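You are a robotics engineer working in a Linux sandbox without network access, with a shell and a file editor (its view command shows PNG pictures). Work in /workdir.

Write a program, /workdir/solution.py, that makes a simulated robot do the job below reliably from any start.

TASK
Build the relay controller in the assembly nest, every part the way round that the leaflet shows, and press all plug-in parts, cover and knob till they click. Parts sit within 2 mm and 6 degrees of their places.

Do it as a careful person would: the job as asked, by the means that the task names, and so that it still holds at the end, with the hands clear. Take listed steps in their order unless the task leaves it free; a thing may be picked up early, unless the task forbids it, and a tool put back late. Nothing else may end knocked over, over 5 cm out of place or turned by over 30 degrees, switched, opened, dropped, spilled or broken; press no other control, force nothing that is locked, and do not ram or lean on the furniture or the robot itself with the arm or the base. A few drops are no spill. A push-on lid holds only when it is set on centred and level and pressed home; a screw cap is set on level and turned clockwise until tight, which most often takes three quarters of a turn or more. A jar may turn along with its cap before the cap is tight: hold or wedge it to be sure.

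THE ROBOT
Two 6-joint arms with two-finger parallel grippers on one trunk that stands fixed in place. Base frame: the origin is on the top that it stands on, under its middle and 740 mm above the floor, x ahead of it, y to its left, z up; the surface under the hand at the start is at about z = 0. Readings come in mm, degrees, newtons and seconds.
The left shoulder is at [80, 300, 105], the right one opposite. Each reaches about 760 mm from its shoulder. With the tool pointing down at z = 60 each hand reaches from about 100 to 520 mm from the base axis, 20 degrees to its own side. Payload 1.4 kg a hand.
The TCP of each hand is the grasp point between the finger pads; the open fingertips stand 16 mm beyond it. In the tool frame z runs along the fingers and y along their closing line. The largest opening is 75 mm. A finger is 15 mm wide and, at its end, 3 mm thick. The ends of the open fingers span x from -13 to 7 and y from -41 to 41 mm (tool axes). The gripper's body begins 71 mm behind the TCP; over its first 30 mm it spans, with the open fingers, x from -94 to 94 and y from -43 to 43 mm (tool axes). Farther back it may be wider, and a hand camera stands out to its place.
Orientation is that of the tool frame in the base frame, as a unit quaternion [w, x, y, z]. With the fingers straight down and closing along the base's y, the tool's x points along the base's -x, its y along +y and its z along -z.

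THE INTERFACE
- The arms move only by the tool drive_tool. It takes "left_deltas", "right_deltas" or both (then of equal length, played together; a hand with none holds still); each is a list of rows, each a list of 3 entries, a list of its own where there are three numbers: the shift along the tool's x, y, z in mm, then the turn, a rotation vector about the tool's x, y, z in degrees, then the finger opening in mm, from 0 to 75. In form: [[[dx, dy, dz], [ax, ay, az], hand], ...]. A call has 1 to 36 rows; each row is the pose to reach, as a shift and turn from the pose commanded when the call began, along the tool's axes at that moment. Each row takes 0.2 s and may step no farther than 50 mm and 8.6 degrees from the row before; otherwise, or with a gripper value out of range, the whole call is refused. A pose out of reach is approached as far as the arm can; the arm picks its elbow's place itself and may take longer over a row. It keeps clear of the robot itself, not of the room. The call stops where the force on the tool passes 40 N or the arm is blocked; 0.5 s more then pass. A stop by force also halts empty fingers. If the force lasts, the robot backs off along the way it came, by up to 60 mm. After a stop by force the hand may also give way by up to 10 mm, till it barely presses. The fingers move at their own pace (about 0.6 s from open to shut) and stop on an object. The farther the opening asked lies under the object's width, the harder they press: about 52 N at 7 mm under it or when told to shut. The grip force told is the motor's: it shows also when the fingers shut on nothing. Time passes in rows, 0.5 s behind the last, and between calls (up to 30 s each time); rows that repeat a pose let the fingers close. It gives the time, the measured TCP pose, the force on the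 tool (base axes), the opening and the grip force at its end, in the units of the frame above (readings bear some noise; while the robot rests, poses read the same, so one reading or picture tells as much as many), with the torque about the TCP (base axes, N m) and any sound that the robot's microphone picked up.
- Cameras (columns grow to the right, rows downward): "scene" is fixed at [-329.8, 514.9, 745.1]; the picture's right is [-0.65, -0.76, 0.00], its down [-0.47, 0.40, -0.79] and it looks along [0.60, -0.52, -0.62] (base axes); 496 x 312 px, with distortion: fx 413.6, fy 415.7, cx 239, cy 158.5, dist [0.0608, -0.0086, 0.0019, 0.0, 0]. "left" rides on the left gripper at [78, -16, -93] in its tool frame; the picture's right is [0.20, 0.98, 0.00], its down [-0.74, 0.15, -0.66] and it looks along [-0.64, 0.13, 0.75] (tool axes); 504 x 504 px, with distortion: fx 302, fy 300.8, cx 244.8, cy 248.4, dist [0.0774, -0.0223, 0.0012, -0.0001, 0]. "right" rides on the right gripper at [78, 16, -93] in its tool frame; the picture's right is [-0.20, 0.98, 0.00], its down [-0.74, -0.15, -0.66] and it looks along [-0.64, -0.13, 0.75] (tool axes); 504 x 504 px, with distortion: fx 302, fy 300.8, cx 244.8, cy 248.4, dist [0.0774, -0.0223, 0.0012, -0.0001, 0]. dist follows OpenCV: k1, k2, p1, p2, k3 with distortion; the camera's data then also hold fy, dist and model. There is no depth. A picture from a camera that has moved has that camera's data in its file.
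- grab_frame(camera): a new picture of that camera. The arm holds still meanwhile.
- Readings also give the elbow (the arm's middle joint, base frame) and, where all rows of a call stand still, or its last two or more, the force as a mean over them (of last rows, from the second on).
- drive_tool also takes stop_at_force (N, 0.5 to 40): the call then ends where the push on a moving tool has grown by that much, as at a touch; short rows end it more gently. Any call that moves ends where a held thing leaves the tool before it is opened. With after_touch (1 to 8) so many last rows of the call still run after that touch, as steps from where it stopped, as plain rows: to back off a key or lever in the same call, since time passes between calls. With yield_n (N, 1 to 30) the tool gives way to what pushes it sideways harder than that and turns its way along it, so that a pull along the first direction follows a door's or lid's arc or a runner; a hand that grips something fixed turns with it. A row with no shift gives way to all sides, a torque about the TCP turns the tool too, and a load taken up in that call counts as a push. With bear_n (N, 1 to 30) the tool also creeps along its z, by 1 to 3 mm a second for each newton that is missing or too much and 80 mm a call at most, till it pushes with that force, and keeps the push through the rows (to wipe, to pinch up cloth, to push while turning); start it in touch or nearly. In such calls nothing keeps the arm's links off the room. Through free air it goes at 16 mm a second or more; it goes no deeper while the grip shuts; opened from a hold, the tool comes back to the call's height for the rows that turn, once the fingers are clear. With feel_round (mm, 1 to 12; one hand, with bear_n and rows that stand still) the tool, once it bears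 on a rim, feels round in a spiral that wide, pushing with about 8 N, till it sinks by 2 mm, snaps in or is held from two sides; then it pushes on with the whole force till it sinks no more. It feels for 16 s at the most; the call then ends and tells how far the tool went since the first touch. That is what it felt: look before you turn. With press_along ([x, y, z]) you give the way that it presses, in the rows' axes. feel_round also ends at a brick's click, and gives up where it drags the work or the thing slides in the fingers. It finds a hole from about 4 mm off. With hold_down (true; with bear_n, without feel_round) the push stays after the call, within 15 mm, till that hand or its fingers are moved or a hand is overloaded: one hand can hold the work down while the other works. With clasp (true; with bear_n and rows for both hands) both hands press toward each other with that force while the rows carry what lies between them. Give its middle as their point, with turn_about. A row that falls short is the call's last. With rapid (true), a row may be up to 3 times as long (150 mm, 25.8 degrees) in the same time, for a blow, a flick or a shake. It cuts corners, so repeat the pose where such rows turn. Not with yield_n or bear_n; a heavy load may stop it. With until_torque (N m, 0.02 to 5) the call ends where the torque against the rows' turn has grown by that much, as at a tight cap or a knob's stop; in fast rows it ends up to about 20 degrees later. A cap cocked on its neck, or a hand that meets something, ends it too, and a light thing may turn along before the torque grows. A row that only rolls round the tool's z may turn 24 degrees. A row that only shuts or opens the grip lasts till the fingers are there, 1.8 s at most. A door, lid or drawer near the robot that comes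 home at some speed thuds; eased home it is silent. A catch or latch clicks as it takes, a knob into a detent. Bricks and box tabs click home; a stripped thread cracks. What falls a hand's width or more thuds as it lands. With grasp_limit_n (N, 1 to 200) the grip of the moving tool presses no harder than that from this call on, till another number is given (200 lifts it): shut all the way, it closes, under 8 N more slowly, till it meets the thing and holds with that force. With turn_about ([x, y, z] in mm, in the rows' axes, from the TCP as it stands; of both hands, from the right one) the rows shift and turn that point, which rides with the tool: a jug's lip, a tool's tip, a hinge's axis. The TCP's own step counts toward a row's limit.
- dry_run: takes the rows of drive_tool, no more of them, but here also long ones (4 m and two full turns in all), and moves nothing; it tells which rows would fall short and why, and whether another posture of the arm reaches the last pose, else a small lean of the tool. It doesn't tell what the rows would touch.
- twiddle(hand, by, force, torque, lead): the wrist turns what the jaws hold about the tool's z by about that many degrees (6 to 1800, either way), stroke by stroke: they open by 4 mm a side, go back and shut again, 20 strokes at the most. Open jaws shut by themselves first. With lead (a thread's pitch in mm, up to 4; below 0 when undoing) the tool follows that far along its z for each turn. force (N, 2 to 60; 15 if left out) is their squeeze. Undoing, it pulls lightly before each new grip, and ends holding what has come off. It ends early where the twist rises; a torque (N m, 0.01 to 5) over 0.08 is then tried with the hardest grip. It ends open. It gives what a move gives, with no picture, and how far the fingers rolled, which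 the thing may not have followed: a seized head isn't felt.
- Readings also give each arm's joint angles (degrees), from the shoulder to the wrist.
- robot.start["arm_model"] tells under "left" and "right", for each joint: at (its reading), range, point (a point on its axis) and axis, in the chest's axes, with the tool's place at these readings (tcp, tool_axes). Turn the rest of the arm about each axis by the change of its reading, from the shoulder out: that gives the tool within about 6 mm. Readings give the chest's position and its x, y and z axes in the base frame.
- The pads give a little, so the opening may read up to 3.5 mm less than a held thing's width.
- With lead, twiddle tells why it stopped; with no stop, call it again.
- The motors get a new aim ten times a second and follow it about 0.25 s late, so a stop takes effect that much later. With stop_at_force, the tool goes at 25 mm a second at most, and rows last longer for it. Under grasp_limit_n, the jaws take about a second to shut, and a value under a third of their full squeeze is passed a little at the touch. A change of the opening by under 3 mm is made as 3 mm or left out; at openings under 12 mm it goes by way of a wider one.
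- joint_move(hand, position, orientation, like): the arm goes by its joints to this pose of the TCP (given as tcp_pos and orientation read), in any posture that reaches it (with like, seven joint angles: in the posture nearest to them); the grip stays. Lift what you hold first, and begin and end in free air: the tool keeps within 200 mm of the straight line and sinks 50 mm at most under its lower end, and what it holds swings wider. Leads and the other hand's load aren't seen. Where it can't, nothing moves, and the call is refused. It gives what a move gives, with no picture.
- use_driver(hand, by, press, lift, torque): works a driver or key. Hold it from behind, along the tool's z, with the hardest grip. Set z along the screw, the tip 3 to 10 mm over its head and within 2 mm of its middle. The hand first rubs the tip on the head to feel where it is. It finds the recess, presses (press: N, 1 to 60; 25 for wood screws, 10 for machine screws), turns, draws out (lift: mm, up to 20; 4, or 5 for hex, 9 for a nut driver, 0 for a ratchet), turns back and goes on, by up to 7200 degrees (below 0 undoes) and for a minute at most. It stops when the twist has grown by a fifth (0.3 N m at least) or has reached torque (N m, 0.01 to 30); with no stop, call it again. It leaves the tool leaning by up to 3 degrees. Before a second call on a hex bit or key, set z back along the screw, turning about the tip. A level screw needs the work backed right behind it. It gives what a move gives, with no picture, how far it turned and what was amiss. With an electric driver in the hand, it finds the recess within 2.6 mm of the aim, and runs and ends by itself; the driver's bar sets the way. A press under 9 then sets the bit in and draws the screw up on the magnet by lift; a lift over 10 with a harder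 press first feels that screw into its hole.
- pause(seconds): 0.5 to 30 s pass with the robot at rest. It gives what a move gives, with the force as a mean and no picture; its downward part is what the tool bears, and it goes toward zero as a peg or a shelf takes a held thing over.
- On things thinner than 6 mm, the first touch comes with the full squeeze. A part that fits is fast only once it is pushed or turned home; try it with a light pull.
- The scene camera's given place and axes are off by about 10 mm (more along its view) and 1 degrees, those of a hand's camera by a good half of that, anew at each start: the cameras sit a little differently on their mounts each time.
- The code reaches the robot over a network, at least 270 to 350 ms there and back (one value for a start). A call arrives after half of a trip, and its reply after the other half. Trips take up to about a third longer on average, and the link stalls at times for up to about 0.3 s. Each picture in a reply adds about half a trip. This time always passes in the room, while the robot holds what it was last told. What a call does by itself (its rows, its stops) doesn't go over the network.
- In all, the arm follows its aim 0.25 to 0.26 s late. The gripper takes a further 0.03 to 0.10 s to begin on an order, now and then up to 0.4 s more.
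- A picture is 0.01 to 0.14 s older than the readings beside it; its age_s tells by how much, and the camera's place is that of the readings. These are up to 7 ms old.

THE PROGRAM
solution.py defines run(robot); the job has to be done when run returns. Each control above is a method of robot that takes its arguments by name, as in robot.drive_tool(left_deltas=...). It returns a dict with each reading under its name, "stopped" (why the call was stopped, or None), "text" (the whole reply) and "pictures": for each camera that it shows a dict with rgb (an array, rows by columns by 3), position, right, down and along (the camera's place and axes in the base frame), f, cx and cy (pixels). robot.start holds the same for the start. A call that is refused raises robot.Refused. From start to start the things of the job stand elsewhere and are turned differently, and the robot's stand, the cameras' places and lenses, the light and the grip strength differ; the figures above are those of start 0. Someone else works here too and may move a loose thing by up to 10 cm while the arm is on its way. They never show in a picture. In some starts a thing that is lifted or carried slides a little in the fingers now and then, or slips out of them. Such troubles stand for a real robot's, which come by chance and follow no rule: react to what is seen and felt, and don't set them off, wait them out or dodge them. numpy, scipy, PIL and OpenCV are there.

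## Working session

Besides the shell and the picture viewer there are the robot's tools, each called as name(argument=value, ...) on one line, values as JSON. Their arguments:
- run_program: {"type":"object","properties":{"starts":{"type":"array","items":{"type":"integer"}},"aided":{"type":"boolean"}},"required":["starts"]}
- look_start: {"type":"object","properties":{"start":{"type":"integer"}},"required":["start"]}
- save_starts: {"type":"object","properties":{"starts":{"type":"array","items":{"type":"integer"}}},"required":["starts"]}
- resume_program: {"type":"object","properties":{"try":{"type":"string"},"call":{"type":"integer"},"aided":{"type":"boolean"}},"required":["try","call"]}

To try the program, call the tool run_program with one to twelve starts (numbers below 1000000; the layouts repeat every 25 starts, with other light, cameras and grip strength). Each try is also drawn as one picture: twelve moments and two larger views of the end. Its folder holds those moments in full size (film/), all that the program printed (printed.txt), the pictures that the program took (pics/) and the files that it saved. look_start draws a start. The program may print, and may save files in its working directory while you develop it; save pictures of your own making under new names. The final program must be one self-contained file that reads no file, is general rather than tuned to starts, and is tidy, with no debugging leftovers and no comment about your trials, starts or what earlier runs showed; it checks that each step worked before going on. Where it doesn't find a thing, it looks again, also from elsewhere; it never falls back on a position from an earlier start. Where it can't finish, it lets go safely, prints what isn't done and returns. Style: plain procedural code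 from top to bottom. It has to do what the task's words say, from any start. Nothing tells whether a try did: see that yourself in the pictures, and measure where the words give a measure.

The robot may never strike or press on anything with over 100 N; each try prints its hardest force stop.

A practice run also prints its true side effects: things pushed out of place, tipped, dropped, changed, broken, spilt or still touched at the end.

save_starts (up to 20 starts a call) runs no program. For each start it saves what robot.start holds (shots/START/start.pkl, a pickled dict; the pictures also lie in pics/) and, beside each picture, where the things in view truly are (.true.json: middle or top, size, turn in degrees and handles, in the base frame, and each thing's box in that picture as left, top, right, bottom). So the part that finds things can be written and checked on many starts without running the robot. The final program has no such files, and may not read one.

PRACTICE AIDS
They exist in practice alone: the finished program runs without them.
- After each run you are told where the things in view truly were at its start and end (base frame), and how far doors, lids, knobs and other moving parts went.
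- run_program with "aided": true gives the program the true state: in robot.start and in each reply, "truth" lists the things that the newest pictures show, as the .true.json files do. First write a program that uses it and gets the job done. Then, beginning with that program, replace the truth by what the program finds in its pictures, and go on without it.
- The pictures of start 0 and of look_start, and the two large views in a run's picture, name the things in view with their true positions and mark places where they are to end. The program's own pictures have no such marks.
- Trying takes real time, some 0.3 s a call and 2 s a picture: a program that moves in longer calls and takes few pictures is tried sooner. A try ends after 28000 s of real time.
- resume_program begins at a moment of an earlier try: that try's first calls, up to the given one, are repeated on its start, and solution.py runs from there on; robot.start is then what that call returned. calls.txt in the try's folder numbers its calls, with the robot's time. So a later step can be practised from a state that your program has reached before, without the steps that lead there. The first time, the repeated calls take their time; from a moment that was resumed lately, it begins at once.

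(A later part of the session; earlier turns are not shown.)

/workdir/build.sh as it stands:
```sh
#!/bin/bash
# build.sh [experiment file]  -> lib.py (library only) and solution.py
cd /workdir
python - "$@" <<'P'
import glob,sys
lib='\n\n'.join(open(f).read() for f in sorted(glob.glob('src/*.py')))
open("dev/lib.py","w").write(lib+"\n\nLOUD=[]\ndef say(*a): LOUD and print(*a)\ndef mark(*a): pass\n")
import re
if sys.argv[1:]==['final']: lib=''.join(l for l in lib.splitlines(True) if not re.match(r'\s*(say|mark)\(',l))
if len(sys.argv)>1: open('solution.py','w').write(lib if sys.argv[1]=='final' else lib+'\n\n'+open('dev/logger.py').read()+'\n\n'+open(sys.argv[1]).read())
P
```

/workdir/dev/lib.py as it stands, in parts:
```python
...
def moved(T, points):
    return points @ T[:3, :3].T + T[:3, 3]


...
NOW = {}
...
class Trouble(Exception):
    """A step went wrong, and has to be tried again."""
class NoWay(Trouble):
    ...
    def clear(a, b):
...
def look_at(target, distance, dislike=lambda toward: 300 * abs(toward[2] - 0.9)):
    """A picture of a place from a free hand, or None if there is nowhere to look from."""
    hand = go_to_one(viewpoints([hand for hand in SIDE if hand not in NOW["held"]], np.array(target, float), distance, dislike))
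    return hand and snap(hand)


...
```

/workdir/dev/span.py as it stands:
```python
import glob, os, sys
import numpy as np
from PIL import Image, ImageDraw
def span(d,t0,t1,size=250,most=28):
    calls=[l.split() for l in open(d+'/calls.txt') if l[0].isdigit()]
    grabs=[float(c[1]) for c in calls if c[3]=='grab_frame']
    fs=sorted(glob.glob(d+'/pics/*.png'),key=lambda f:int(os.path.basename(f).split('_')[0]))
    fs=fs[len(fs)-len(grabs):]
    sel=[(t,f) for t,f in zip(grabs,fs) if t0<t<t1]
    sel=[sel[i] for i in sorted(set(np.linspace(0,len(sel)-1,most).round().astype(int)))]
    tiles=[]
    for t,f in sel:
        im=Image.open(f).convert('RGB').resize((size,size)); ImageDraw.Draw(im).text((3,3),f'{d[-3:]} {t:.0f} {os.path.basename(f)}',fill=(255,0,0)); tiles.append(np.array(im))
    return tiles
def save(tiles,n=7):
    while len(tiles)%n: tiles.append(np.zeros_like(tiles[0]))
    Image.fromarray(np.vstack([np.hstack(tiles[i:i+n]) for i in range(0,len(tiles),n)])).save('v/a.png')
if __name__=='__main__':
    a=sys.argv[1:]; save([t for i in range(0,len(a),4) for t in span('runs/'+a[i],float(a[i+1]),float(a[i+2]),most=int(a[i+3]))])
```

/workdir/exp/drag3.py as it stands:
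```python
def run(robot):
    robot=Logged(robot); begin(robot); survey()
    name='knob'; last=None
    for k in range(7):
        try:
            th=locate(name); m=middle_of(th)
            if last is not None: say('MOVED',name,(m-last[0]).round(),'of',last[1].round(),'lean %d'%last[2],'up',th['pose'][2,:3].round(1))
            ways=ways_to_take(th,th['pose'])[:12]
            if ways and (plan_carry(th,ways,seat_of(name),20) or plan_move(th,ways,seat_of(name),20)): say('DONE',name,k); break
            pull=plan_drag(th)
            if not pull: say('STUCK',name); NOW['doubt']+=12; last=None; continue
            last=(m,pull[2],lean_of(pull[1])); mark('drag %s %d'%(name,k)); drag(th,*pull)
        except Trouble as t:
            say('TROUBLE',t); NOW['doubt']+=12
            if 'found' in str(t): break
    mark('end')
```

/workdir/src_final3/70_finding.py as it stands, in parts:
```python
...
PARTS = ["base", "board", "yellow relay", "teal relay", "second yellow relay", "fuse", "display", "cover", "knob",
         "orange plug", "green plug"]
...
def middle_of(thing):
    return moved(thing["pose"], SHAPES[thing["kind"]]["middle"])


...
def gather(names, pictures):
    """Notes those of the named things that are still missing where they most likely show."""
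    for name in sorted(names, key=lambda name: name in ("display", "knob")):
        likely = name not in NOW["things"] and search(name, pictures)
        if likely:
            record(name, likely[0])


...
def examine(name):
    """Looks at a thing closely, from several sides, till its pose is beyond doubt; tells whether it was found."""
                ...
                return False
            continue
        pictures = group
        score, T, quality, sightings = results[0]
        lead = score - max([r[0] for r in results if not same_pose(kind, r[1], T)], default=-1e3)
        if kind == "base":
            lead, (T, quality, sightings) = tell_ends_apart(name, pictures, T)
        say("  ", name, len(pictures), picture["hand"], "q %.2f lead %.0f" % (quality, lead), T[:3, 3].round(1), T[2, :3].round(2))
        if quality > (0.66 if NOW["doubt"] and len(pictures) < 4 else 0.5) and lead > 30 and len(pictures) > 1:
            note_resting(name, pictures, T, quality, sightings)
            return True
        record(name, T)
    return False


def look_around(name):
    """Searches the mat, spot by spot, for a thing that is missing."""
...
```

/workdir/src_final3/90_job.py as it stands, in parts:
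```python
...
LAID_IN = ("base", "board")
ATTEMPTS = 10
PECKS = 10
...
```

View /workdir/v/a.png

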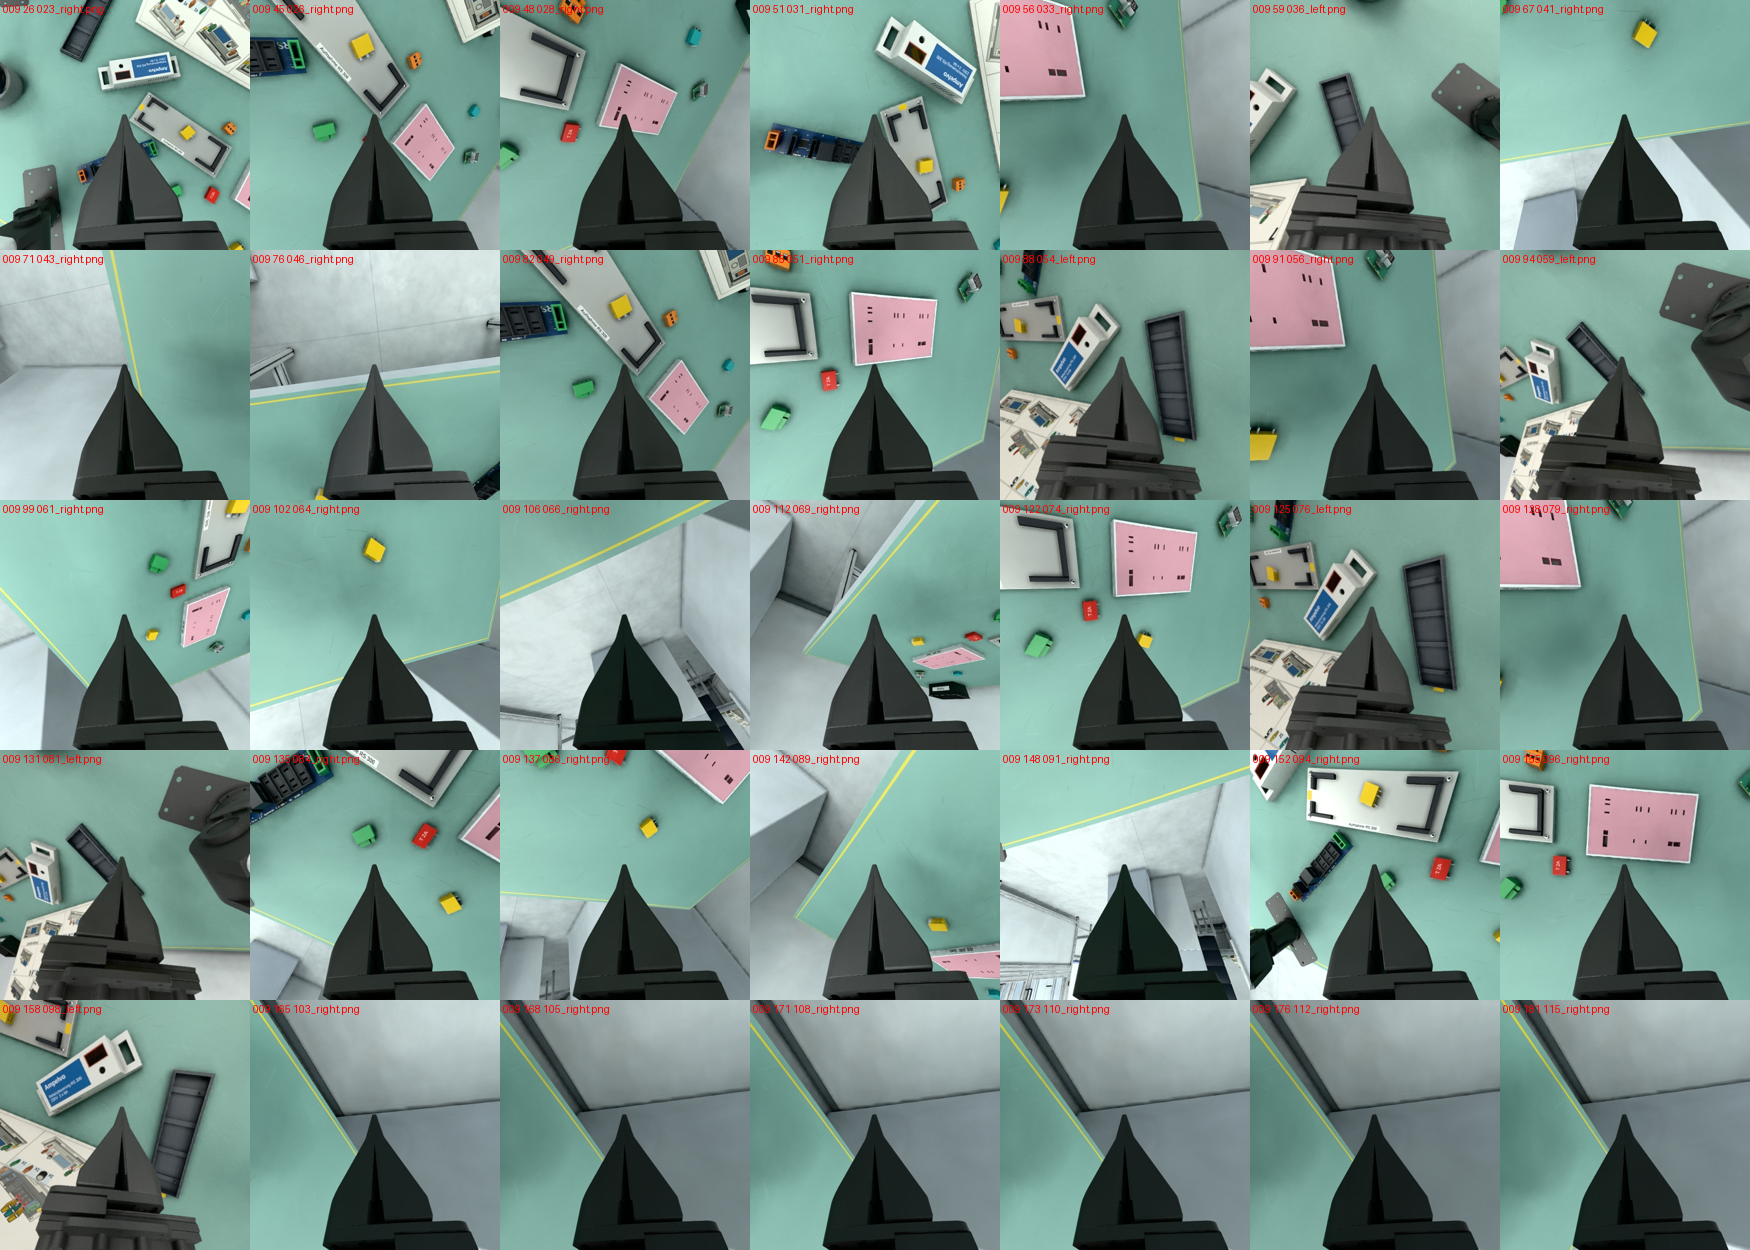

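```bash
cd /workdir; python - <<'E'
import re,glob,collections,numpy as np
acc=collections.defaultdict(list)
for f in sorted(glob.glob('runs/0[234]*_start*/dbg.txt')):
    if int(f[5:8])<24: continue
    L=open(f).read().split('\n')
    for a,b in zip(L,L[1:]):
        m=re.match(r'\s*\d+\s+\d+\s+(.+?) (\d) (left|right) q ([\d.]+) lead (\d+) (\[.*?\])',a)
        if m and ' flat ' in b: acc[m[1].replace('second ','')].append((float(m[4]),int(m[2]),f[5:-8],m[6]))
for k,v in acc.items():
    q=np.array([x[0] for x in v]); print(k,len(q),np.percentile(q,[0,2,5,25,50]).round(2))
    for x in sorted(v)[:6]:
        if x[0]<0.66: print('      ',x)
E
python dev/span.py 041_start934 60 330 28
```

```text
yellow relay 176 [0.58 0.72 0.76 0.8  0.82]
       (0.58, 3, '024_start409', '[291.2 172.9   6.5]')
fuse 94 [0.72 0.74 0.75 0.79 0.83]
green plug 67 [0.67 0.7  0.71 0.74 0.76]
base 80 [0.67 0.7  0.74 0.81 0.84]
board 82 [0.64 0.72 0.76 0.8  0.82]
       (0.64, 2, '025_start517', '[679.8 232.3   1.7]')
teal relay 145 [0.61 0.74 0.76 0.79 0.8 ]
       (0.61, 2, '025_start521', '[235.4 286.3  -6.4]')
display 124 [0.51 0.53 0.56 0.67 0.71]
       (0.51, 2, '027_start513', '[ 551.2 -574.9   34.9]')
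       (0.51, 2, '028_start520', '[142.4  19.9   0.7]')
       (0.53, 2, '028_start511', '[402.8 132.3  -1.7]')
       (0.54, 2, '028_start520', '[210.   15.2  -2.5]')
       (0.55, 2, '025_start517', '[407.1 -14.1   0.9]')
       (0.56, 2, '027_start501', '[ 474.7 -195.1   -1.4]')
cover 165 [0.72 0.82 0.84 0.86 0.87]
knob 148 [0.5  0.54 0.65 0.83 0.84]
       (0.5, 4, '027_start511', '[392.5 588.4  -0.2]')
       (0.51, 2, '027_start511', '[582.7 680.   18.6]')
       (0.51, 3, '041_start934', '[139.4 479.4   2.6]')
       (0.54, 2, '025_start509', '[ 728.2 -152.4    2.6]')
       (0.56, 2, '041_start934', '[ 80.5 362.3   1.1]')
       (0.56, 5, '030_start609', '[-14.2 338.1   4.1]')
orange plug 69 [0.61 0.72 0.79 0.82 0.84]
       (0.61, 2, '030_start622', '[ 371.1 -499.5    1. ]')
```

View /workdir/v/a.png

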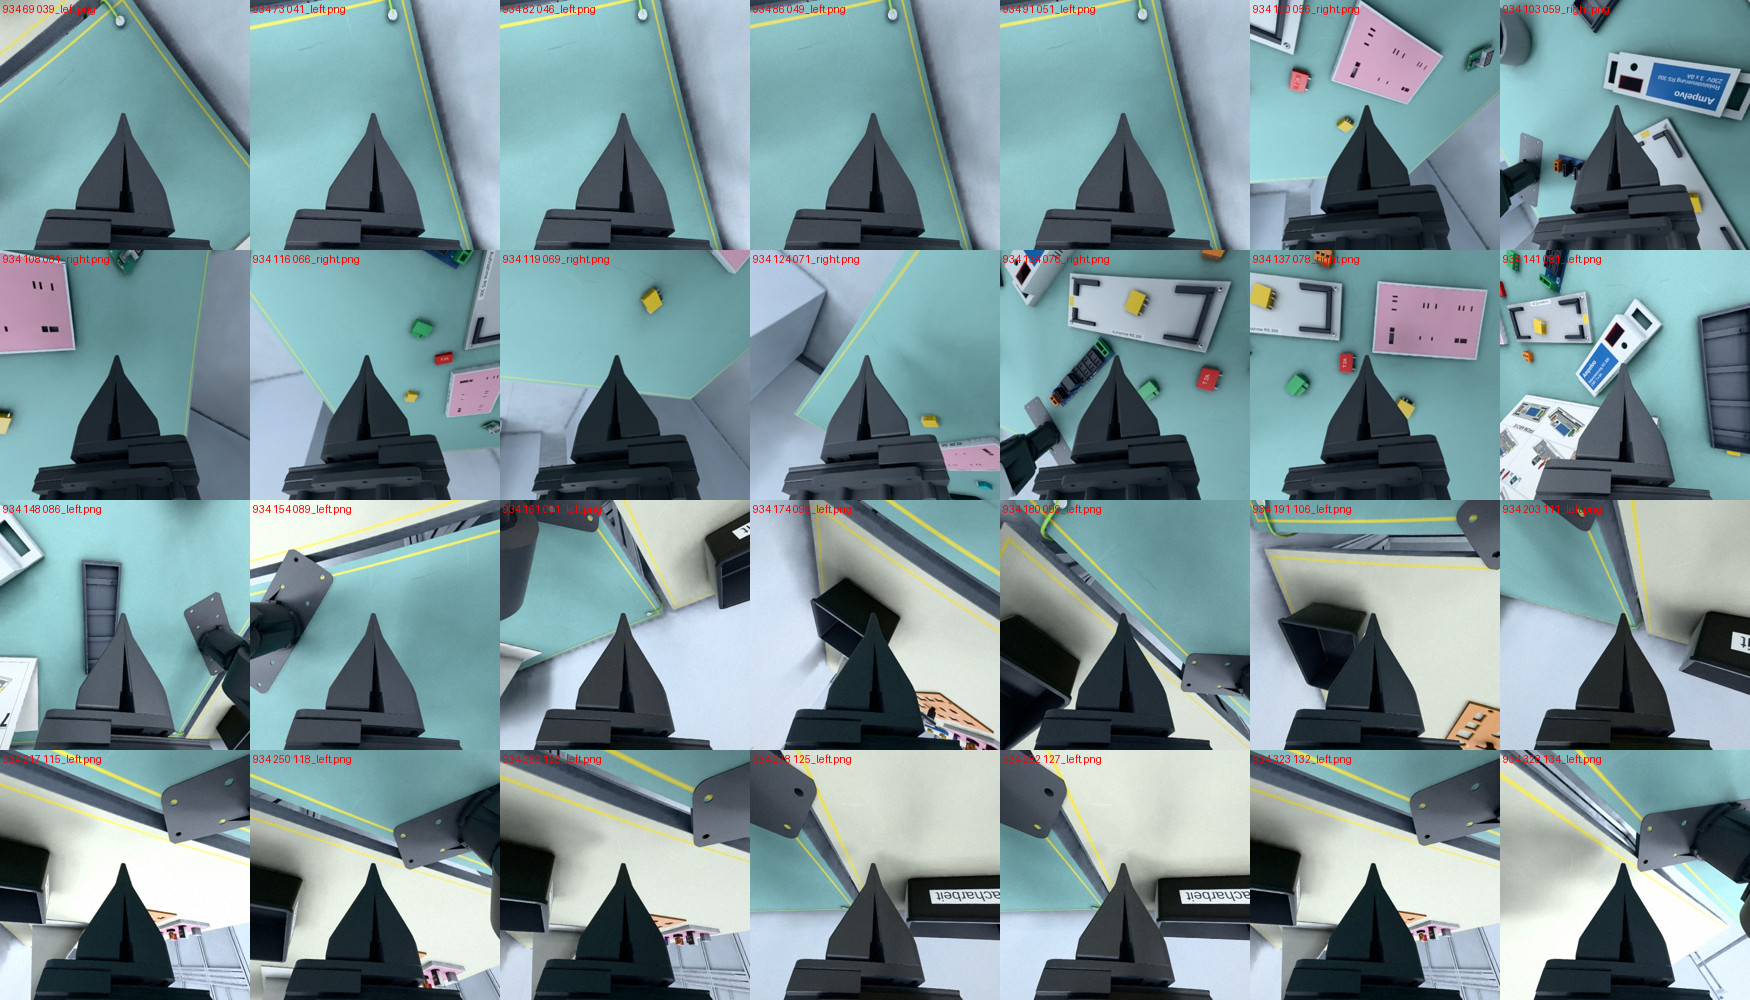

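```bash
cd /workdir; python - <<'E'
import re,glob
v=[]
for f in sorted(glob.glob('runs/0[234]*_start*/dbg.txt')):
    if int(f[5:8])<24: continue
    L=open(f).read().split('\n')
    for a,b in zip(L,L[1:]):
        m=re.match(r'\s*\d+\s+\d+\s+knob (\d) (left|right) q ([\d.]+) lead (\d+) (\[.*\])',a)
        if m and ' flat ' in b: v.append((float(m[3]),int(m[1]),f[5:-8],m[5]))
for x in sorted(v)[:18]: print(x)
E
grep -n "look_around\|misses" src/*.py
```

```text
(0.5, 4, '027_start511', '[392.5 588.4  -0.2] [-0.07 -1.    0.03]')
(0.51, 2, '027_start511', '[582.7 680.   18.6] [-0.08 -0.16 -0.98]')
(0.51, 3, '041_start934', '[139.4 479.4   2.6] [ 0.27 -0.96 -0.03]')
(0.54, 2, '025_start509', '[ 728.2 -152.4    2.6] [ 0.19 -0.88  0.44]')
(0.56, 2, '041_start934', '[ 80.5 362.3   1.1] [ 0.02 -0.99 -0.12]')
(0.56, 5, '030_start609', '[-14.2 338.1   4.1] [ 0.96  0.13 -0.25]')
(0.57, 2, '027_start511', '[444.8 587.4   5.5] [ 0.97  0.14 -0.21]')
(0.6, 5, '041_start934', '[ 65.  409.2  -2.3] [ 0.94 -0.35  0.01]')
(0.73, 2, '030_start617', '[258.  113.4  -2.2] [-0.04  0.04  1.  ]')
(0.74, 3, '027_start501', '[357.3  89.2   7. ] [-0.98  0.2   0.03]')
(0.76, 2, '030_start617', '[257.6 113.   -2.2] [ 0.04 -0.04  1.  ]')
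(0.77, 2, '030_start617', '[255.9 110.5  -5.4] [0.02 0.02 1.  ]')
(0.78, 2, '030_start617', '[258.6 110.9  -3.4] [-0.02 -0.01  1.  ]')
(0.8, 2, '028_start511', '[137.5 211.2  13.7] [-0.02  0.01 -1.  ]')
(0.8, 2, '030_start617', '[259.1 113.5  -4.4] [0.01 0.   1.  ]')
(0.81, 2, '027_start522', '[186.4 -20.9   4.9] [ 1.   -0.07 -0.03]')
(0.82, 2, '024_start417', '[260.4 115.8   0.2] [-0.01 -0.01  1.  ]')
(0.82, 2, '027_start522', '[ 455.2 -181.1    5.8] [-0.05 -1.    0.01]')
src/20_arms.py:182:    NOW.update(robot=robot, joints={}, gap={}, opening={}, things={}, held={}, registered={}, sightings=[], misses=[], fumbles=[],
src/70_finding.py:147:        fresh = all(np.linalg.norm(middle[:2] - miss[:2]) > 30 for missed, miss in NOW["misses"] if missed == name)
src/70_finding.py:325:def look_around(name):
src/70_finding.py:340:            look_around(name)
src/70_finding.py:344:            NOW["misses"].append((name, middle_of(NOW["things"].pop(name))))
src/70_finding.py:345:    NOW["misses"].clear()
```

```bash
cd /workdir; python - <<'E'
p='src/70_finding.py'; s=open(p).read()
i=s.index('def look_around(name):')
s=s[:i]+'''def confirm(name):
    """Tells whether a thing shows at or near its noted place; if it doesn't, the search passes that place over for a while."""
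    if name in NOW["things"] and not examine(name):
        NOW["misses"].append((name, middle_of(NOW["things"].pop(name))))
    return name in NOW["things"]


def locate(name):
    """The named thing, with its pose just seen. If it is missing, the whole mat is searched, spot by spot."""
    if confirm(name):
        return NOW["things"][name]
    nest = NOW["things"]["nest"]["pose"]
    spots = moved(nest, np.array([(x, y, 0.0) for y in (0, -170, 150, 290) for x in (0, 220, -220, 440, -440)]))
    for spot in spots[(spots[:, 0] > 30) & (np.linalg.norm(spots, axis=1) < 900)]:
        picture = look_at(spot + NOW["chance"].normal(0, 25, 3) * (1, 1, 0), 280)
        for _ in range(2 if picture else 0):
            gather(PARTS, [picture])
            if confirm(name):
                return NOW["things"][name]
    NOW["misses"].clear()
    raise Trouble(f"the {name} can't be found")
'''
old='''        if quality > (0.66 if NOW["doubt"] and len(pictures) < 4 else 0.5) and lead > 30 and len(pictures) > 1:
'''
new='''        wary = NOW["doubt"] and len(pictures) < 4 or kind == "knob" and NOW["doubt"] < 40
        if quality > (0.66 if wary else 0.5) and lead > 30 and len(pictures) > 1:
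'''
assert old in s; s=s.replace(old,new)
open(p,'w').write(s)
p='src/90_job.py'; s=open(p).read()
s=s.replace('ATTEMPTS = 10','ATTEMPTS = 12'); open(p,'w').write(s)
E
sed -i "s/if 'found' in str(t): break/if 'found' in str(t) and k: break/" exp/drag3.py; ./build.sh exp/drag3.py
```

```text
(no output)
```

run_program(starts=[834,934,959,1009], aided=true)

```text
start 834: the program ran to its end; ended at 332 s after 140 calls; force stops 0; side effects: none; picture: runs/042_start834/film.png
truly, at the start (base frame, mm): dark grey housing base middle [233.0, 141.0, 7.0], turned -125.0 degrees; blue main board middle [242.0, -224.0, 13.0], turned -171.0 degrees; yellow plug-in relay middle [421.0, -190.0, 15.0], turned -59.0 degrees; teal plug-in relay middle [761.0, -308.0, 7.0], turned 55.0 degrees; yellow plug-in relay middle [473.0, -471.0, 7.0], turned 21.0 degrees; red fuse carrier middle [448.0, -345.0, 5.0], turned -44.0 degrees; green terminal plug middle [359.0, -320.0, 7.0], turned -81.0 degrees; orange terminal plug middle [534.0, -196.0, 7.0], turned 34.0 degrees; small display board middle [781.0, -450.0, 18.0], turned -87.0 degrees; pale grey housing cover middle [335.0, -16.0, 20.0], turned -180.0 degrees; black knob middle [744.0, -120.0, 8.0], turned -59.0 degrees; foam kit tray middle [594.0, -382.0, 7.0], turned -45.0 degrees; controller leaflet middle [574.0, 59.0, 133.0], turned -42.0 degrees; rework bin middle [60.0, 626.0, 30.0], turned -45.0 degrees
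truly, at the end (base frame, mm): dark grey housing base middle [233.0, 141.0, 7.0], turned -125.0 degrees; blue main board middle [242.0, -224.0, 13.0], turned -171.0 degrees; yellow plug-in relay middle [421.0, -190.0, 15.0], turned -59.0 degrees; teal plug-in relay middle [761.0, -308.0, 7.0], turned 55.0 degrees; yellow plug-in relay middle [473.0, -471.0, 7.0], turned 21.0 degrees; red fuse carrier middle [448.0, -345.0, 5.0], turned -44.0 degrees; green terminal plug middle [359.0, -320.0, 7.0], turned -81.0 degrees; orange terminal plug middle [534.0, -196.0, 7.0], turned 34.0 degrees; small display board middle [781.0, -450.0, 18.0], turned -87.0 degrees; pale grey housing cover middle [335.0, -16.0, 20.0], turned -180.0 degrees; black knob middle [643.0, -244.0, 8.0], turned -58.0 degrees; foam kit tray middle [594.0, -382.0, 7.0], turned -45.0 degrees; controller leaflet middle [574.0, 59.0, 133.0], turned -42.0 degrees; finished goods bin middle [993.0, -308.0, 30.0], turned -45.0 degrees

start 934: the program ran to its end; ended at 133 s after 56 calls; force stops 0; side effects: none; picture: runs/042_start934/film.png
truly, at the start (base frame, mm): dark grey housing base middle [233.0, 141.0, 7.0], turned -125.0 degrees; blue main board middle [242.0, -224.0, 13.0], turned -171.0 degrees; yellow plug-in relay middle [421.0, -190.0, 15.0], turned -59.0 degrees; teal plug-in relay middle [761.0, -308.0, 7.0], turned 55.0 degrees; yellow plug-in relay middle [473.0, -471.0, 7.0], turned 21.0 degrees; red fuse carrier middle [448.0, -345.0, 5.0], turned -44.0 degrees; green terminal plug middle [359.0, -320.0, 7.0], turned -81.0 degrees; orange terminal plug middle [534.0, -196.0, 7.0], turned 34.0 degrees; small display board middle [781.0, -450.0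, 18.0], turned -87.0 degrees; pale grey housing cover middle [335.0, -16.0, 20.0], turned -180.0 degrees; black knob middle [744.0, -120.0, 8.0], turned -59.0 degrees; foam kit tray middle [594.0, -382.0, 7.0], turned -45.0 degrees; controller leaflet middle [574.0, 59.0, 133.0], turned -42.0 degrees; rework bin middle [60.0, 626.0, 30.0], turned -45.0 degrees
truly, at the end (base frame, mm): dark grey housing base middle [233.0, 141.0, 7.0], turned -125.0 degrees; blue main board middle [242.0, -224.0, 13.0], turned -171.0 degrees; yellow plug-in relay middle [421.0, -190.0, 15.0], turned -59.0 degrees; teal plug-in relay middle [761.0, -308.0, 7.0], turned 55.0 degrees; yellow plug-in relay middle [473.0, -471.0, 7.0], turned 21.0 degrees; red fuse carrier middle [448.0, -345.0, 5.0], turned -44.0 degrees; green terminal plug middle [359.0, -320.0, 7.0], turned -81.0 degrees; orange terminal plug middle [534.0, -196.0, 7.0], turned 34.0 degrees; small display board middle [781.0, -450.0, 18.0], turned -87.0 degrees; pale grey housing cover middle [335.0, -16.0, 20.0], turned -180.0 degrees; black knob middle [634.0, -249.0, 8.0], turned -52.0 degrees; foam kit tray middle [594.0, -382.0, 7.0], turned -45.0 degrees; controller leaflet middle [574.0, 59.0, 133.0], turned -42.0 degrees; finished goods bin middle [993.0, -308.0, 30.0], turned -45.0 degrees

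start 959: the program ran to its end; ended at 215 s after 100 calls; force stops 0; side effects: none; picture: runs/042_start959/film.png
truly, at the start (base frame, mm): dark grey housing base middle [233.0, 141.0, 7.0], turned -125.0 degrees; blue main board middle [242.0, -224.0, 13.0], turned -171.0 degrees; yellow plug-in relay middle [421.0, -190.0, 15.0], turned -59.0 degrees; teal plug-in relay middle [761.0, -308.0, 7.0], turned 55.0 degrees; yellow plug-in relay middle [473.0, -471.0, 7.0], turned 21.0 degrees; red fuse carrier middle [448.0, -345.0, 5.0], turned -44.0 degrees; green terminal plug middle [359.0, -320.0, 7.0], turned -81.0 degrees; orange terminal plug middle [534.0, -196.0, 7.0], turned 34.0 degrees; small display board middle [781.0, -450.0, 18.0], turned -87.0 degrees; pale grey housing cover middle [335.0, -16.0, 20.0], turned -180.0 degrees; black knob middle [744.0, -120.0, 8.0], turned -59.0 degrees; foam kit tray middle [594.0, -382.0, 7.0], turned -45.0 degrees; controller leaflet middle [574.0, 59.0, 133.0], turned -42.0 degrees; rework bin middle [60.0, 626.0, 30.0], turned -45.0 degrees
truly, at the end (base frame, mm): dark grey housing base middle [233.0, 141.0, 7.0], turned -125.0 degrees; blue main board middle [242.0, -224.0, 13.0], turned -171.0 degrees; yellow plug-in relay middle [421.0, -190.0, 15.0], turned -59.0 degrees; teal plug-in relay middle [761.0, -308.0, 7.0], turned 55.0 degrees; yellow plug-in relay middle [473.0, -471.0, 7.0], turned 21.0 degrees; red fuse carrier middle [448.0, -345.0, 5.0], turned -44.0 degrees; green terminal plug middle [359.0, -320.0, 7.0], turned -81.0 degrees; orange terminal plug middle [534.0, -196.0, 7.0], turned 34.0 degrees; small display board middle [781.0, -450.0, 18.0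], turned -87.0 degrees; pale grey housing cover middle [335.0, -16.0, 20.0], turned -180.0 degrees; black knob middle [703.0, -217.0, 8.0], turned -54.0 degrees; foam kit tray middle [594.0, -382.0, 7.0], turned -45.0 degrees; finished goods bin middle [993.0, -308.0, 30.0], turned -45.0 degrees; controller leaflet middle [574.0, 59.0, 133.0], turned -42.0 degrees; rework bin middle [60.0, 626.0, 30.0], turned -45.0 degrees

start 1009: the program ran to its end; ended at 157 s after 58 calls; force stops 0; side effects: none; picture: runs/042_start1009/film.png
truly, at the start (base frame, mm): dark grey housing base middle [233.0, 141.0, 7.0], turned -125.0 degrees; blue main board middle [242.0, -224.0, 13.0], turned -171.0 degrees; yellow plug-in relay middle [421.0, -190.0, 15.0], turned -59.0 degrees; teal plug-in relay middle [761.0, -308.0, 7.0], turned 55.0 degrees; yellow plug-in relay middle [473.0, -471.0, 7.0], turned 21.0 degrees; red fuse carrier middle [448.0, -345.0, 5.0], turned -44.0 degrees; green terminal plug middle [359.0, -320.0, 7.0], turned -81.0 degrees; orange terminal plug middle [534.0, -196.0, 7.0], turned 34.0 degrees; small display board middle [781.0, -450.0, 18.0], turned -87.0 degrees; pale grey housing cover middle [335.0, -16.0, 20.0], turned -180.0 degrees; black knob middle [744.0, -120.0, 8.0], turned -59.0 degrees; foam kit tray middle [594.0, -382.0, 7.0], turned -45.0 degrees; controller leaflet middle [574.0, 59.0, 133.0], turned -42.0 degrees
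truly, at the end (base frame, mm): dark grey housing base middle [233.0, 141.0, 7.0], turned -125.0 degrees; blue main board middle [242.0, -224.0, 13.0], turned -171.0 degrees; yellow plug-in relay middle [421.0, -190.0, 15.0], turned -59.0 degrees; teal plug-in relay middle [761.0, -308.0, 7.0], turned 55.0 degrees; yellow plug-in relay middle [473.0, -471.0, 7.0], turned 21.0 degrees; red fuse carrier middle [448.0, -345.0, 5.0], turned -44.0 degrees; green terminal plug middle [359.0, -320.0, 7.0], turned -81.0 degrees; orange terminal plug middle [534.0, -196.0, 7.0], turned 34.0 degrees; small display board middle [781.0, -450.0, 18.0], turned -87.0 degrees; pale grey housing cover middle [335.0, -16.0, 20.0], turned -180.0 degrees; black knob middle [664.0, -224.0, 8.0], turned -54.0 degrees; foam kit tray middle [594.0, -382.0, 7.0], turned -45.0 degrees; controller leaflet middle [574.0, 59.0, 133.0], turned -42.0 degrees; finished goods bin middle [993.0, -308.0, 30.0], turned -45.0 degrees
```

```bash
cd /workdir; cp solution_final_v3.py solution.py; for d in runs/042_start*/; do echo == $d; grep -E "MOVED|DONE|STUCK|TROUBLE|hook|stopped|knob [0-9]|blank" $d/dbg.txt | cut -c1-120; done
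```

```text
== runs/042_start1009/
  24    46    knob 1 right q 0.85 lead 160 [ 730.6 -134.4    1.5] [-0.02 -0.01  1.  ]
  26    55    knob 2 right q 0.85 lead 281 [ 729.5 -135.     2.1] [-0.02 -0.01  1.  ]
  26    55    hook 1 10
  26    55 ## drag knob 0 real 94 cpu 29
  34    88    knob 1 right q 0.85 lead 164 [ 733.1 -151.6    0.1] [-0.01 -0.02  1.  ]
  36    92    knob 2 right q 0.84 lead 206 [ 732.1 -149.9    0.2] [-0.02 -0.01  1.  ]
  36    92 MOVED knob [  3. -16.  -0.] of [  6. -34.   0.] lean 65 up [-0. -0.  1.]
  36    92    hook 4 10
  36    92 ## drag knob 1 real 132 cpu 35
  44   114    knob 1 right q 0.85 lead 191 [ 695.1 -201.     0.1] [0.02 0.01 1.  ]
  48   125    knob 2 right q 0.84 lead 349 [ 695.5 -201.3    0. ] [ 0.02 -0.01  1.  ]
  48   125 MOVED knob [-37. -51.   0.] of [-35. -61.   0.] lean 65 up [ 0. -0.  1.]
  48   125    hook 6 10
  48   125 ## drag knob 2 real 167 cpu 38
  56   147    knob 1 right q 0.85 lead 202 [ 646.4 -237.5   -2.4] [ 0.01 -0.02  1.  ]
  58   156    knob 2 right q 0.84 lead 302 [ 646.2 -236.9   -0.2] [ 0.01 -0.01  1.  ]
  58   156 MOVED knob [-49. -36.   0.] of [-54. -45.   0.] lean 50 up [ 0. -0.  1.]
  58   156 DONE knob 3
== runs/042_start834/
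  34    68    knob blank 0.38
  36    75    knob 1 right q 0.42 lead 5 [  98.7 -468.    -4.7] [0.33 0.09 0.94]
  38    81    knob 2 right q 0.43 lead 115 [  46.5 -416.6    4.8] [0.35 0.3  0.89]
  40    86    knob 1 right q 0.42 lead 157 [  -5.8 -456.6    1. ] [0.03 0.28 0.96]
  42    91    knob blank 0.36
  44    98    knob blank 0.41
  46   102    knob 1 right q 0.43 lead 89 [   6.3 -379.9    9.3] [ 0.07 -0.99  0.08]
  48   109    knob blank 0.39
  50   116    knob blank 0.40
  52   119    knob 2 right q 0.42 lead 81 [   4.3 -386.9    9.3] [-0.16 -0.98  0.06]
  54   121    knob 3 right q 0.37 lead 101 [   6.8 -385.4    4.4] [-0.08 -0.98 -0.2 ]
  56   123    knob 1 right q 0.47 lead 79 [   5.4 -384.5    3.7] [-0.06 -0.99 -0.15]
  66   141    knob blank 0.37
  68   145    knob blank 0.34
  70   151    knob 1 right q 0.43 lead 127 [ 758.8 -751.1    3.3] [0.29 0.47 0.83]
  72   154    knob 1 right q 0.43 lead 0 [ 757.7 -759.3   -1.6] [0.21 0.51 0.83]
  74   157    knob blank 0.35
  76   160    knob blank 0.40
  78   163    knob 1 right q 0.47 lead 81 [ 755.8 -760.9   -1. ] [0.18 0.42 0.89]
  80   166    knob 2 right q 0.41 lead 61 [ 753.4 -762.3   -0.4] [0.22 0.37 0.9 ]
  88   184    knob blank 0.35
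  90   193    knob blank 0.37
  94   206    knob blank 0.29
  97   218    knob blank 0.34
  99   224    knob blank 0.28
 101   227    knob blank 0.35
 105   235    knob 1 right q 0.84 lead 167 [ 730.3 -134.    -0.7] [-0.01  0.02  1.  ]
 107   244    knob 2 right q 0.83 lead 309 [ 730.5 -133.8   -0.9] [0.01 0.01 1.  ]
 107   244    hook 6 10
 107   244 ## drag knob 0 real 327 cpu 58
 115   266    knob 1 right q 0.84 lead 179 [ 712.  -190.9   -0.1] [0.01 0.01 1.  ]
 117   272    knob 2 right q 0.85 lead 257 [ 712.4 -190.6   -0. ] [0.01 0.01 1.  ]
 117   272 MOVED knob [-17. -55.   0.] of [-12. -69.   0.] lean 62 up [0. 0. 1.]
 117   272    hook 6 10
 117   272 ## drag knob 1 real 362 cpu 60
 126   290    knob 1 right q 0.85 lead 202 [ 681.4 -238.7   -0. ] [-0.01  0.02  1.  ]
 130   302    knob 2 right q 0.85 lead 342 [ 681.7 -238.2   -0.2] [0.   0.01 1.  ]
 130   302 MOVED knob [-30. -48.  -0.] of [-35. -61.   0.] lean 50 up [0. 0. 1.]
 130   302    hook 6 10
 130   302 ## drag knob 2 real 396 cpu 62
 138   323    knob 1 right q 0.85 lead 194 [ 625.2 -256.6   -1.4] [-0.    0.01  1.  ]
 140   332    knob 2 right q 0.85 lead 347 [ 624.5 -256.1   -0.4] [ 0. -0.  1.]
 140   332 MOVED knob [-57. -19.  -0.] of [-66. -24.   0.] lean 42 up [ 0. -0.  1.]
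 140   332 DONE knob 3
== runs/042_start934/
  24    46    knob 1 right q 0.84 lead 164 [ 731.4 -133.8   -1.6] [ 0.01 -0.01  1.  ]
  26    54    knob 2 right q 0.84 lead 289 [ 730.9 -134.    -0.1] [-0.01 -0.01  1.  ]
  26    54    hook 6 10
  26    54 ## drag knob 0 real 90 cpu 19
  34    78    knob 1 right q 0.85 lead 184 [ 712.2 -186.1    0.7] [ 0.02 -0.    1.  ]
  36    83    knob 2 right q 0.85 lead 216 [ 712.8 -187.7    0.4] [ 0.01 -0.    1.  ]
  36    83 MOVED knob [-17. -53.  -0.] of [-12. -69.   0.] lean 62 up [ 0. -0.  1.]
  36    83    hook 6 10
  36    83 ## drag knob 1 real 122 cpu 21
  44   100    knob 1 right q 0.85 lead 197 [ 680.4 -238.3   -0.3] [-0.01 -0.01  1.  ]
  46   108    knob 2 right q 0.83 lead 340 [ 679.8 -238.1   -0.1] [-0.   -0.02  1.  ]
  46   108 MOVED knob [-33. -51.   0.] of [-35. -61.   0.] lean 50 up [-0. -0.  1.]
  46   108    hook 6 10
  46   108 ## drag knob 2 real 150 cpu 23
  54   124    knob 1 right q 0.86 lead 219 [ 615.1 -261.8    0.1] [ 0.02 -0.01  1.  ]
  56   133    knob 2 right q 0.85 lead 321 [ 615.7 -262.4    0.8] [-0.01 -0.01  1.  ]
  56   133 MOVED knob [-64. -25.   0.] of [-66. -24.   0.] lean 42 up [-0. -0.  1.]
  56   133 DONE knob 3
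== runs/042_start959/
  32    62    knob blank 0.37
  34    70    knob blank 0.32
  40    80    knob blank 0.31
  42    84    knob blank 0.41
  44    87    knob blank 0.31
  46    92    knob blank 0.34
  54   108    knob blank 0.34
  56   117    knob blank 0.35
  64   139    knob blank 0.33
  66   144    knob blank 0.39
  76   159    knob 1 right q 0.86 lead 202 [ 730.6 -133.6   -2.7] [-0.01 -0.    1.  ]
  78   162    knob 2 right q 0.86 lead 375 [ 730.4 -133.2   -2.4] [-0.01 -0.    1.  ]
  78   162    hook 6 10
  78   162 ## drag knob 0 real 216 cpu 34
  88   184    knob 1 right q 0.85 lead 182 [ 719.  -176.2    0.3] [ 0.01 -0.01  1.  ]
  90   190    knob 2 right q 0.85 lead 234 [ 719.3 -177.3    0.4] [ 0.   -0.01  1.  ]
  90   190 MOVED knob [ -9. -42.  -0.] of [-12. -69.   0.] lean 62 up [ 0. -0.  1.]
  90   190    hook 6 10
  90   190 ## drag knob 1 real 246 cpu 36
  98   207    knob 1 right q 0.85 lead 195 [ 685.5 -229.8   -0.5] [-0. -0.  1.]
 100   215    knob 2 right q 0.85 lead 359 [ 685.2 -229.5   -0.4] [0.01 0.02 1.  ]
 100   215 MOVED knob [-35. -53.  -0.] of [-35. -61.   0.] lean 56 up [0. 0. 1.]
 100   215 DONE knob 2
```

```bash
cd /workdir; ./build.sh final; python dev/lint.py; diff solution_final_v3.py solution.py; cp solution.py solution_final_v4.py; rm -rf src_final4; cp -r src src_final4; python -c "import solution; print('imports')"
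```

```text
unused globals ['run', '_']
2403 lines; longest 140 ; >140: 0
[]
1624c1624,1625
<         if quality > (0.66 if NOW["doubt"] and len(pictures) < 4 else 0.5) and lead > 30 and len(pictures) > 1:
---
>         wary = NOW["doubt"] and len(pictures) < 4 or kind == "knob" and NOW["doubt"] < 40
>         if quality > (0.66 if wary else 0.5) and lead > 30 and len(pictures) > 1:
1631,1632c1632,1642
< def look_around(name):
<     """Searches the mat, spot by spot, for a thing that is missing."""
---
> def confirm(name):
>     """Tells whether a thing shows at or near its noted place; if it doesn't, the search passes that place over for a while."""
>     if name in NOW["things"] and not examine(name):
>         NOW["misses"].append((name, middle_of(NOW["things"].pop(name))))
>     return name in NOW["things"]
> 
> 
> def locate(name):
>     """The named thing, with its pose just seen. If it is missing, the whole mat is searched, spot by spot."""
>     if confirm(name):
>         return NOW["things"][name]
1637,1648c1647,1649
<         gather(PARTS, [picture] if picture else [])
<         if name in NOW["things"]:
<             return
< 
< 
< def locate(name):
<     """The named thing, with its pose just seen."""
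<     for _ in range(4):
<         if name not in NOW["things"]:
<             look_around(name)
<         if name in NOW["things"]:
<             if examine(name):
---
>         for _ in range(2 if picture else 0):
>             gather(PARTS, [picture])
>             if confirm(name):
1650d1650
<             NOW["misses"].append((name, middle_of(NOW["things"].pop(name))))
1857c1857
<     for hand, lean, bearing, roll in itertools.product(SIDE, leans, (0, -20, 20, -50, 50, -90, 90, 180), range(0, 360, 30)):
---
>     for hand, lean, bearing, roll in itertools.product(SIDE, leans, (*range(-24, 25, 12), -45, 45, -90, 90, 180), range(0, 360, 30)):
1890c1890
<     for share, beyond, sink in ((1, 6, 8), (1, -5, 0), (0, 0, 0)):
---
>     for share, beyond, sink in ((1, 6, 8), (1, 4, 4), (1, 1, 2), (1, -5, 0), (0, 0, 0)):
1895c1895
<             touch = plan_touch(thing, spot - trail * unit(step), step, (0, 15, 30, 42, 50, 56, 62, 68, 75), sink)
---
>             touch = plan_touch(thing, spot - trail * unit(step), step, (0, 15, 30, 42, 50, *range(56, 72, 3), 75), sink)
2104c2104
< ATTEMPTS = 10
---
> ATTEMPTS = 12
imports
```

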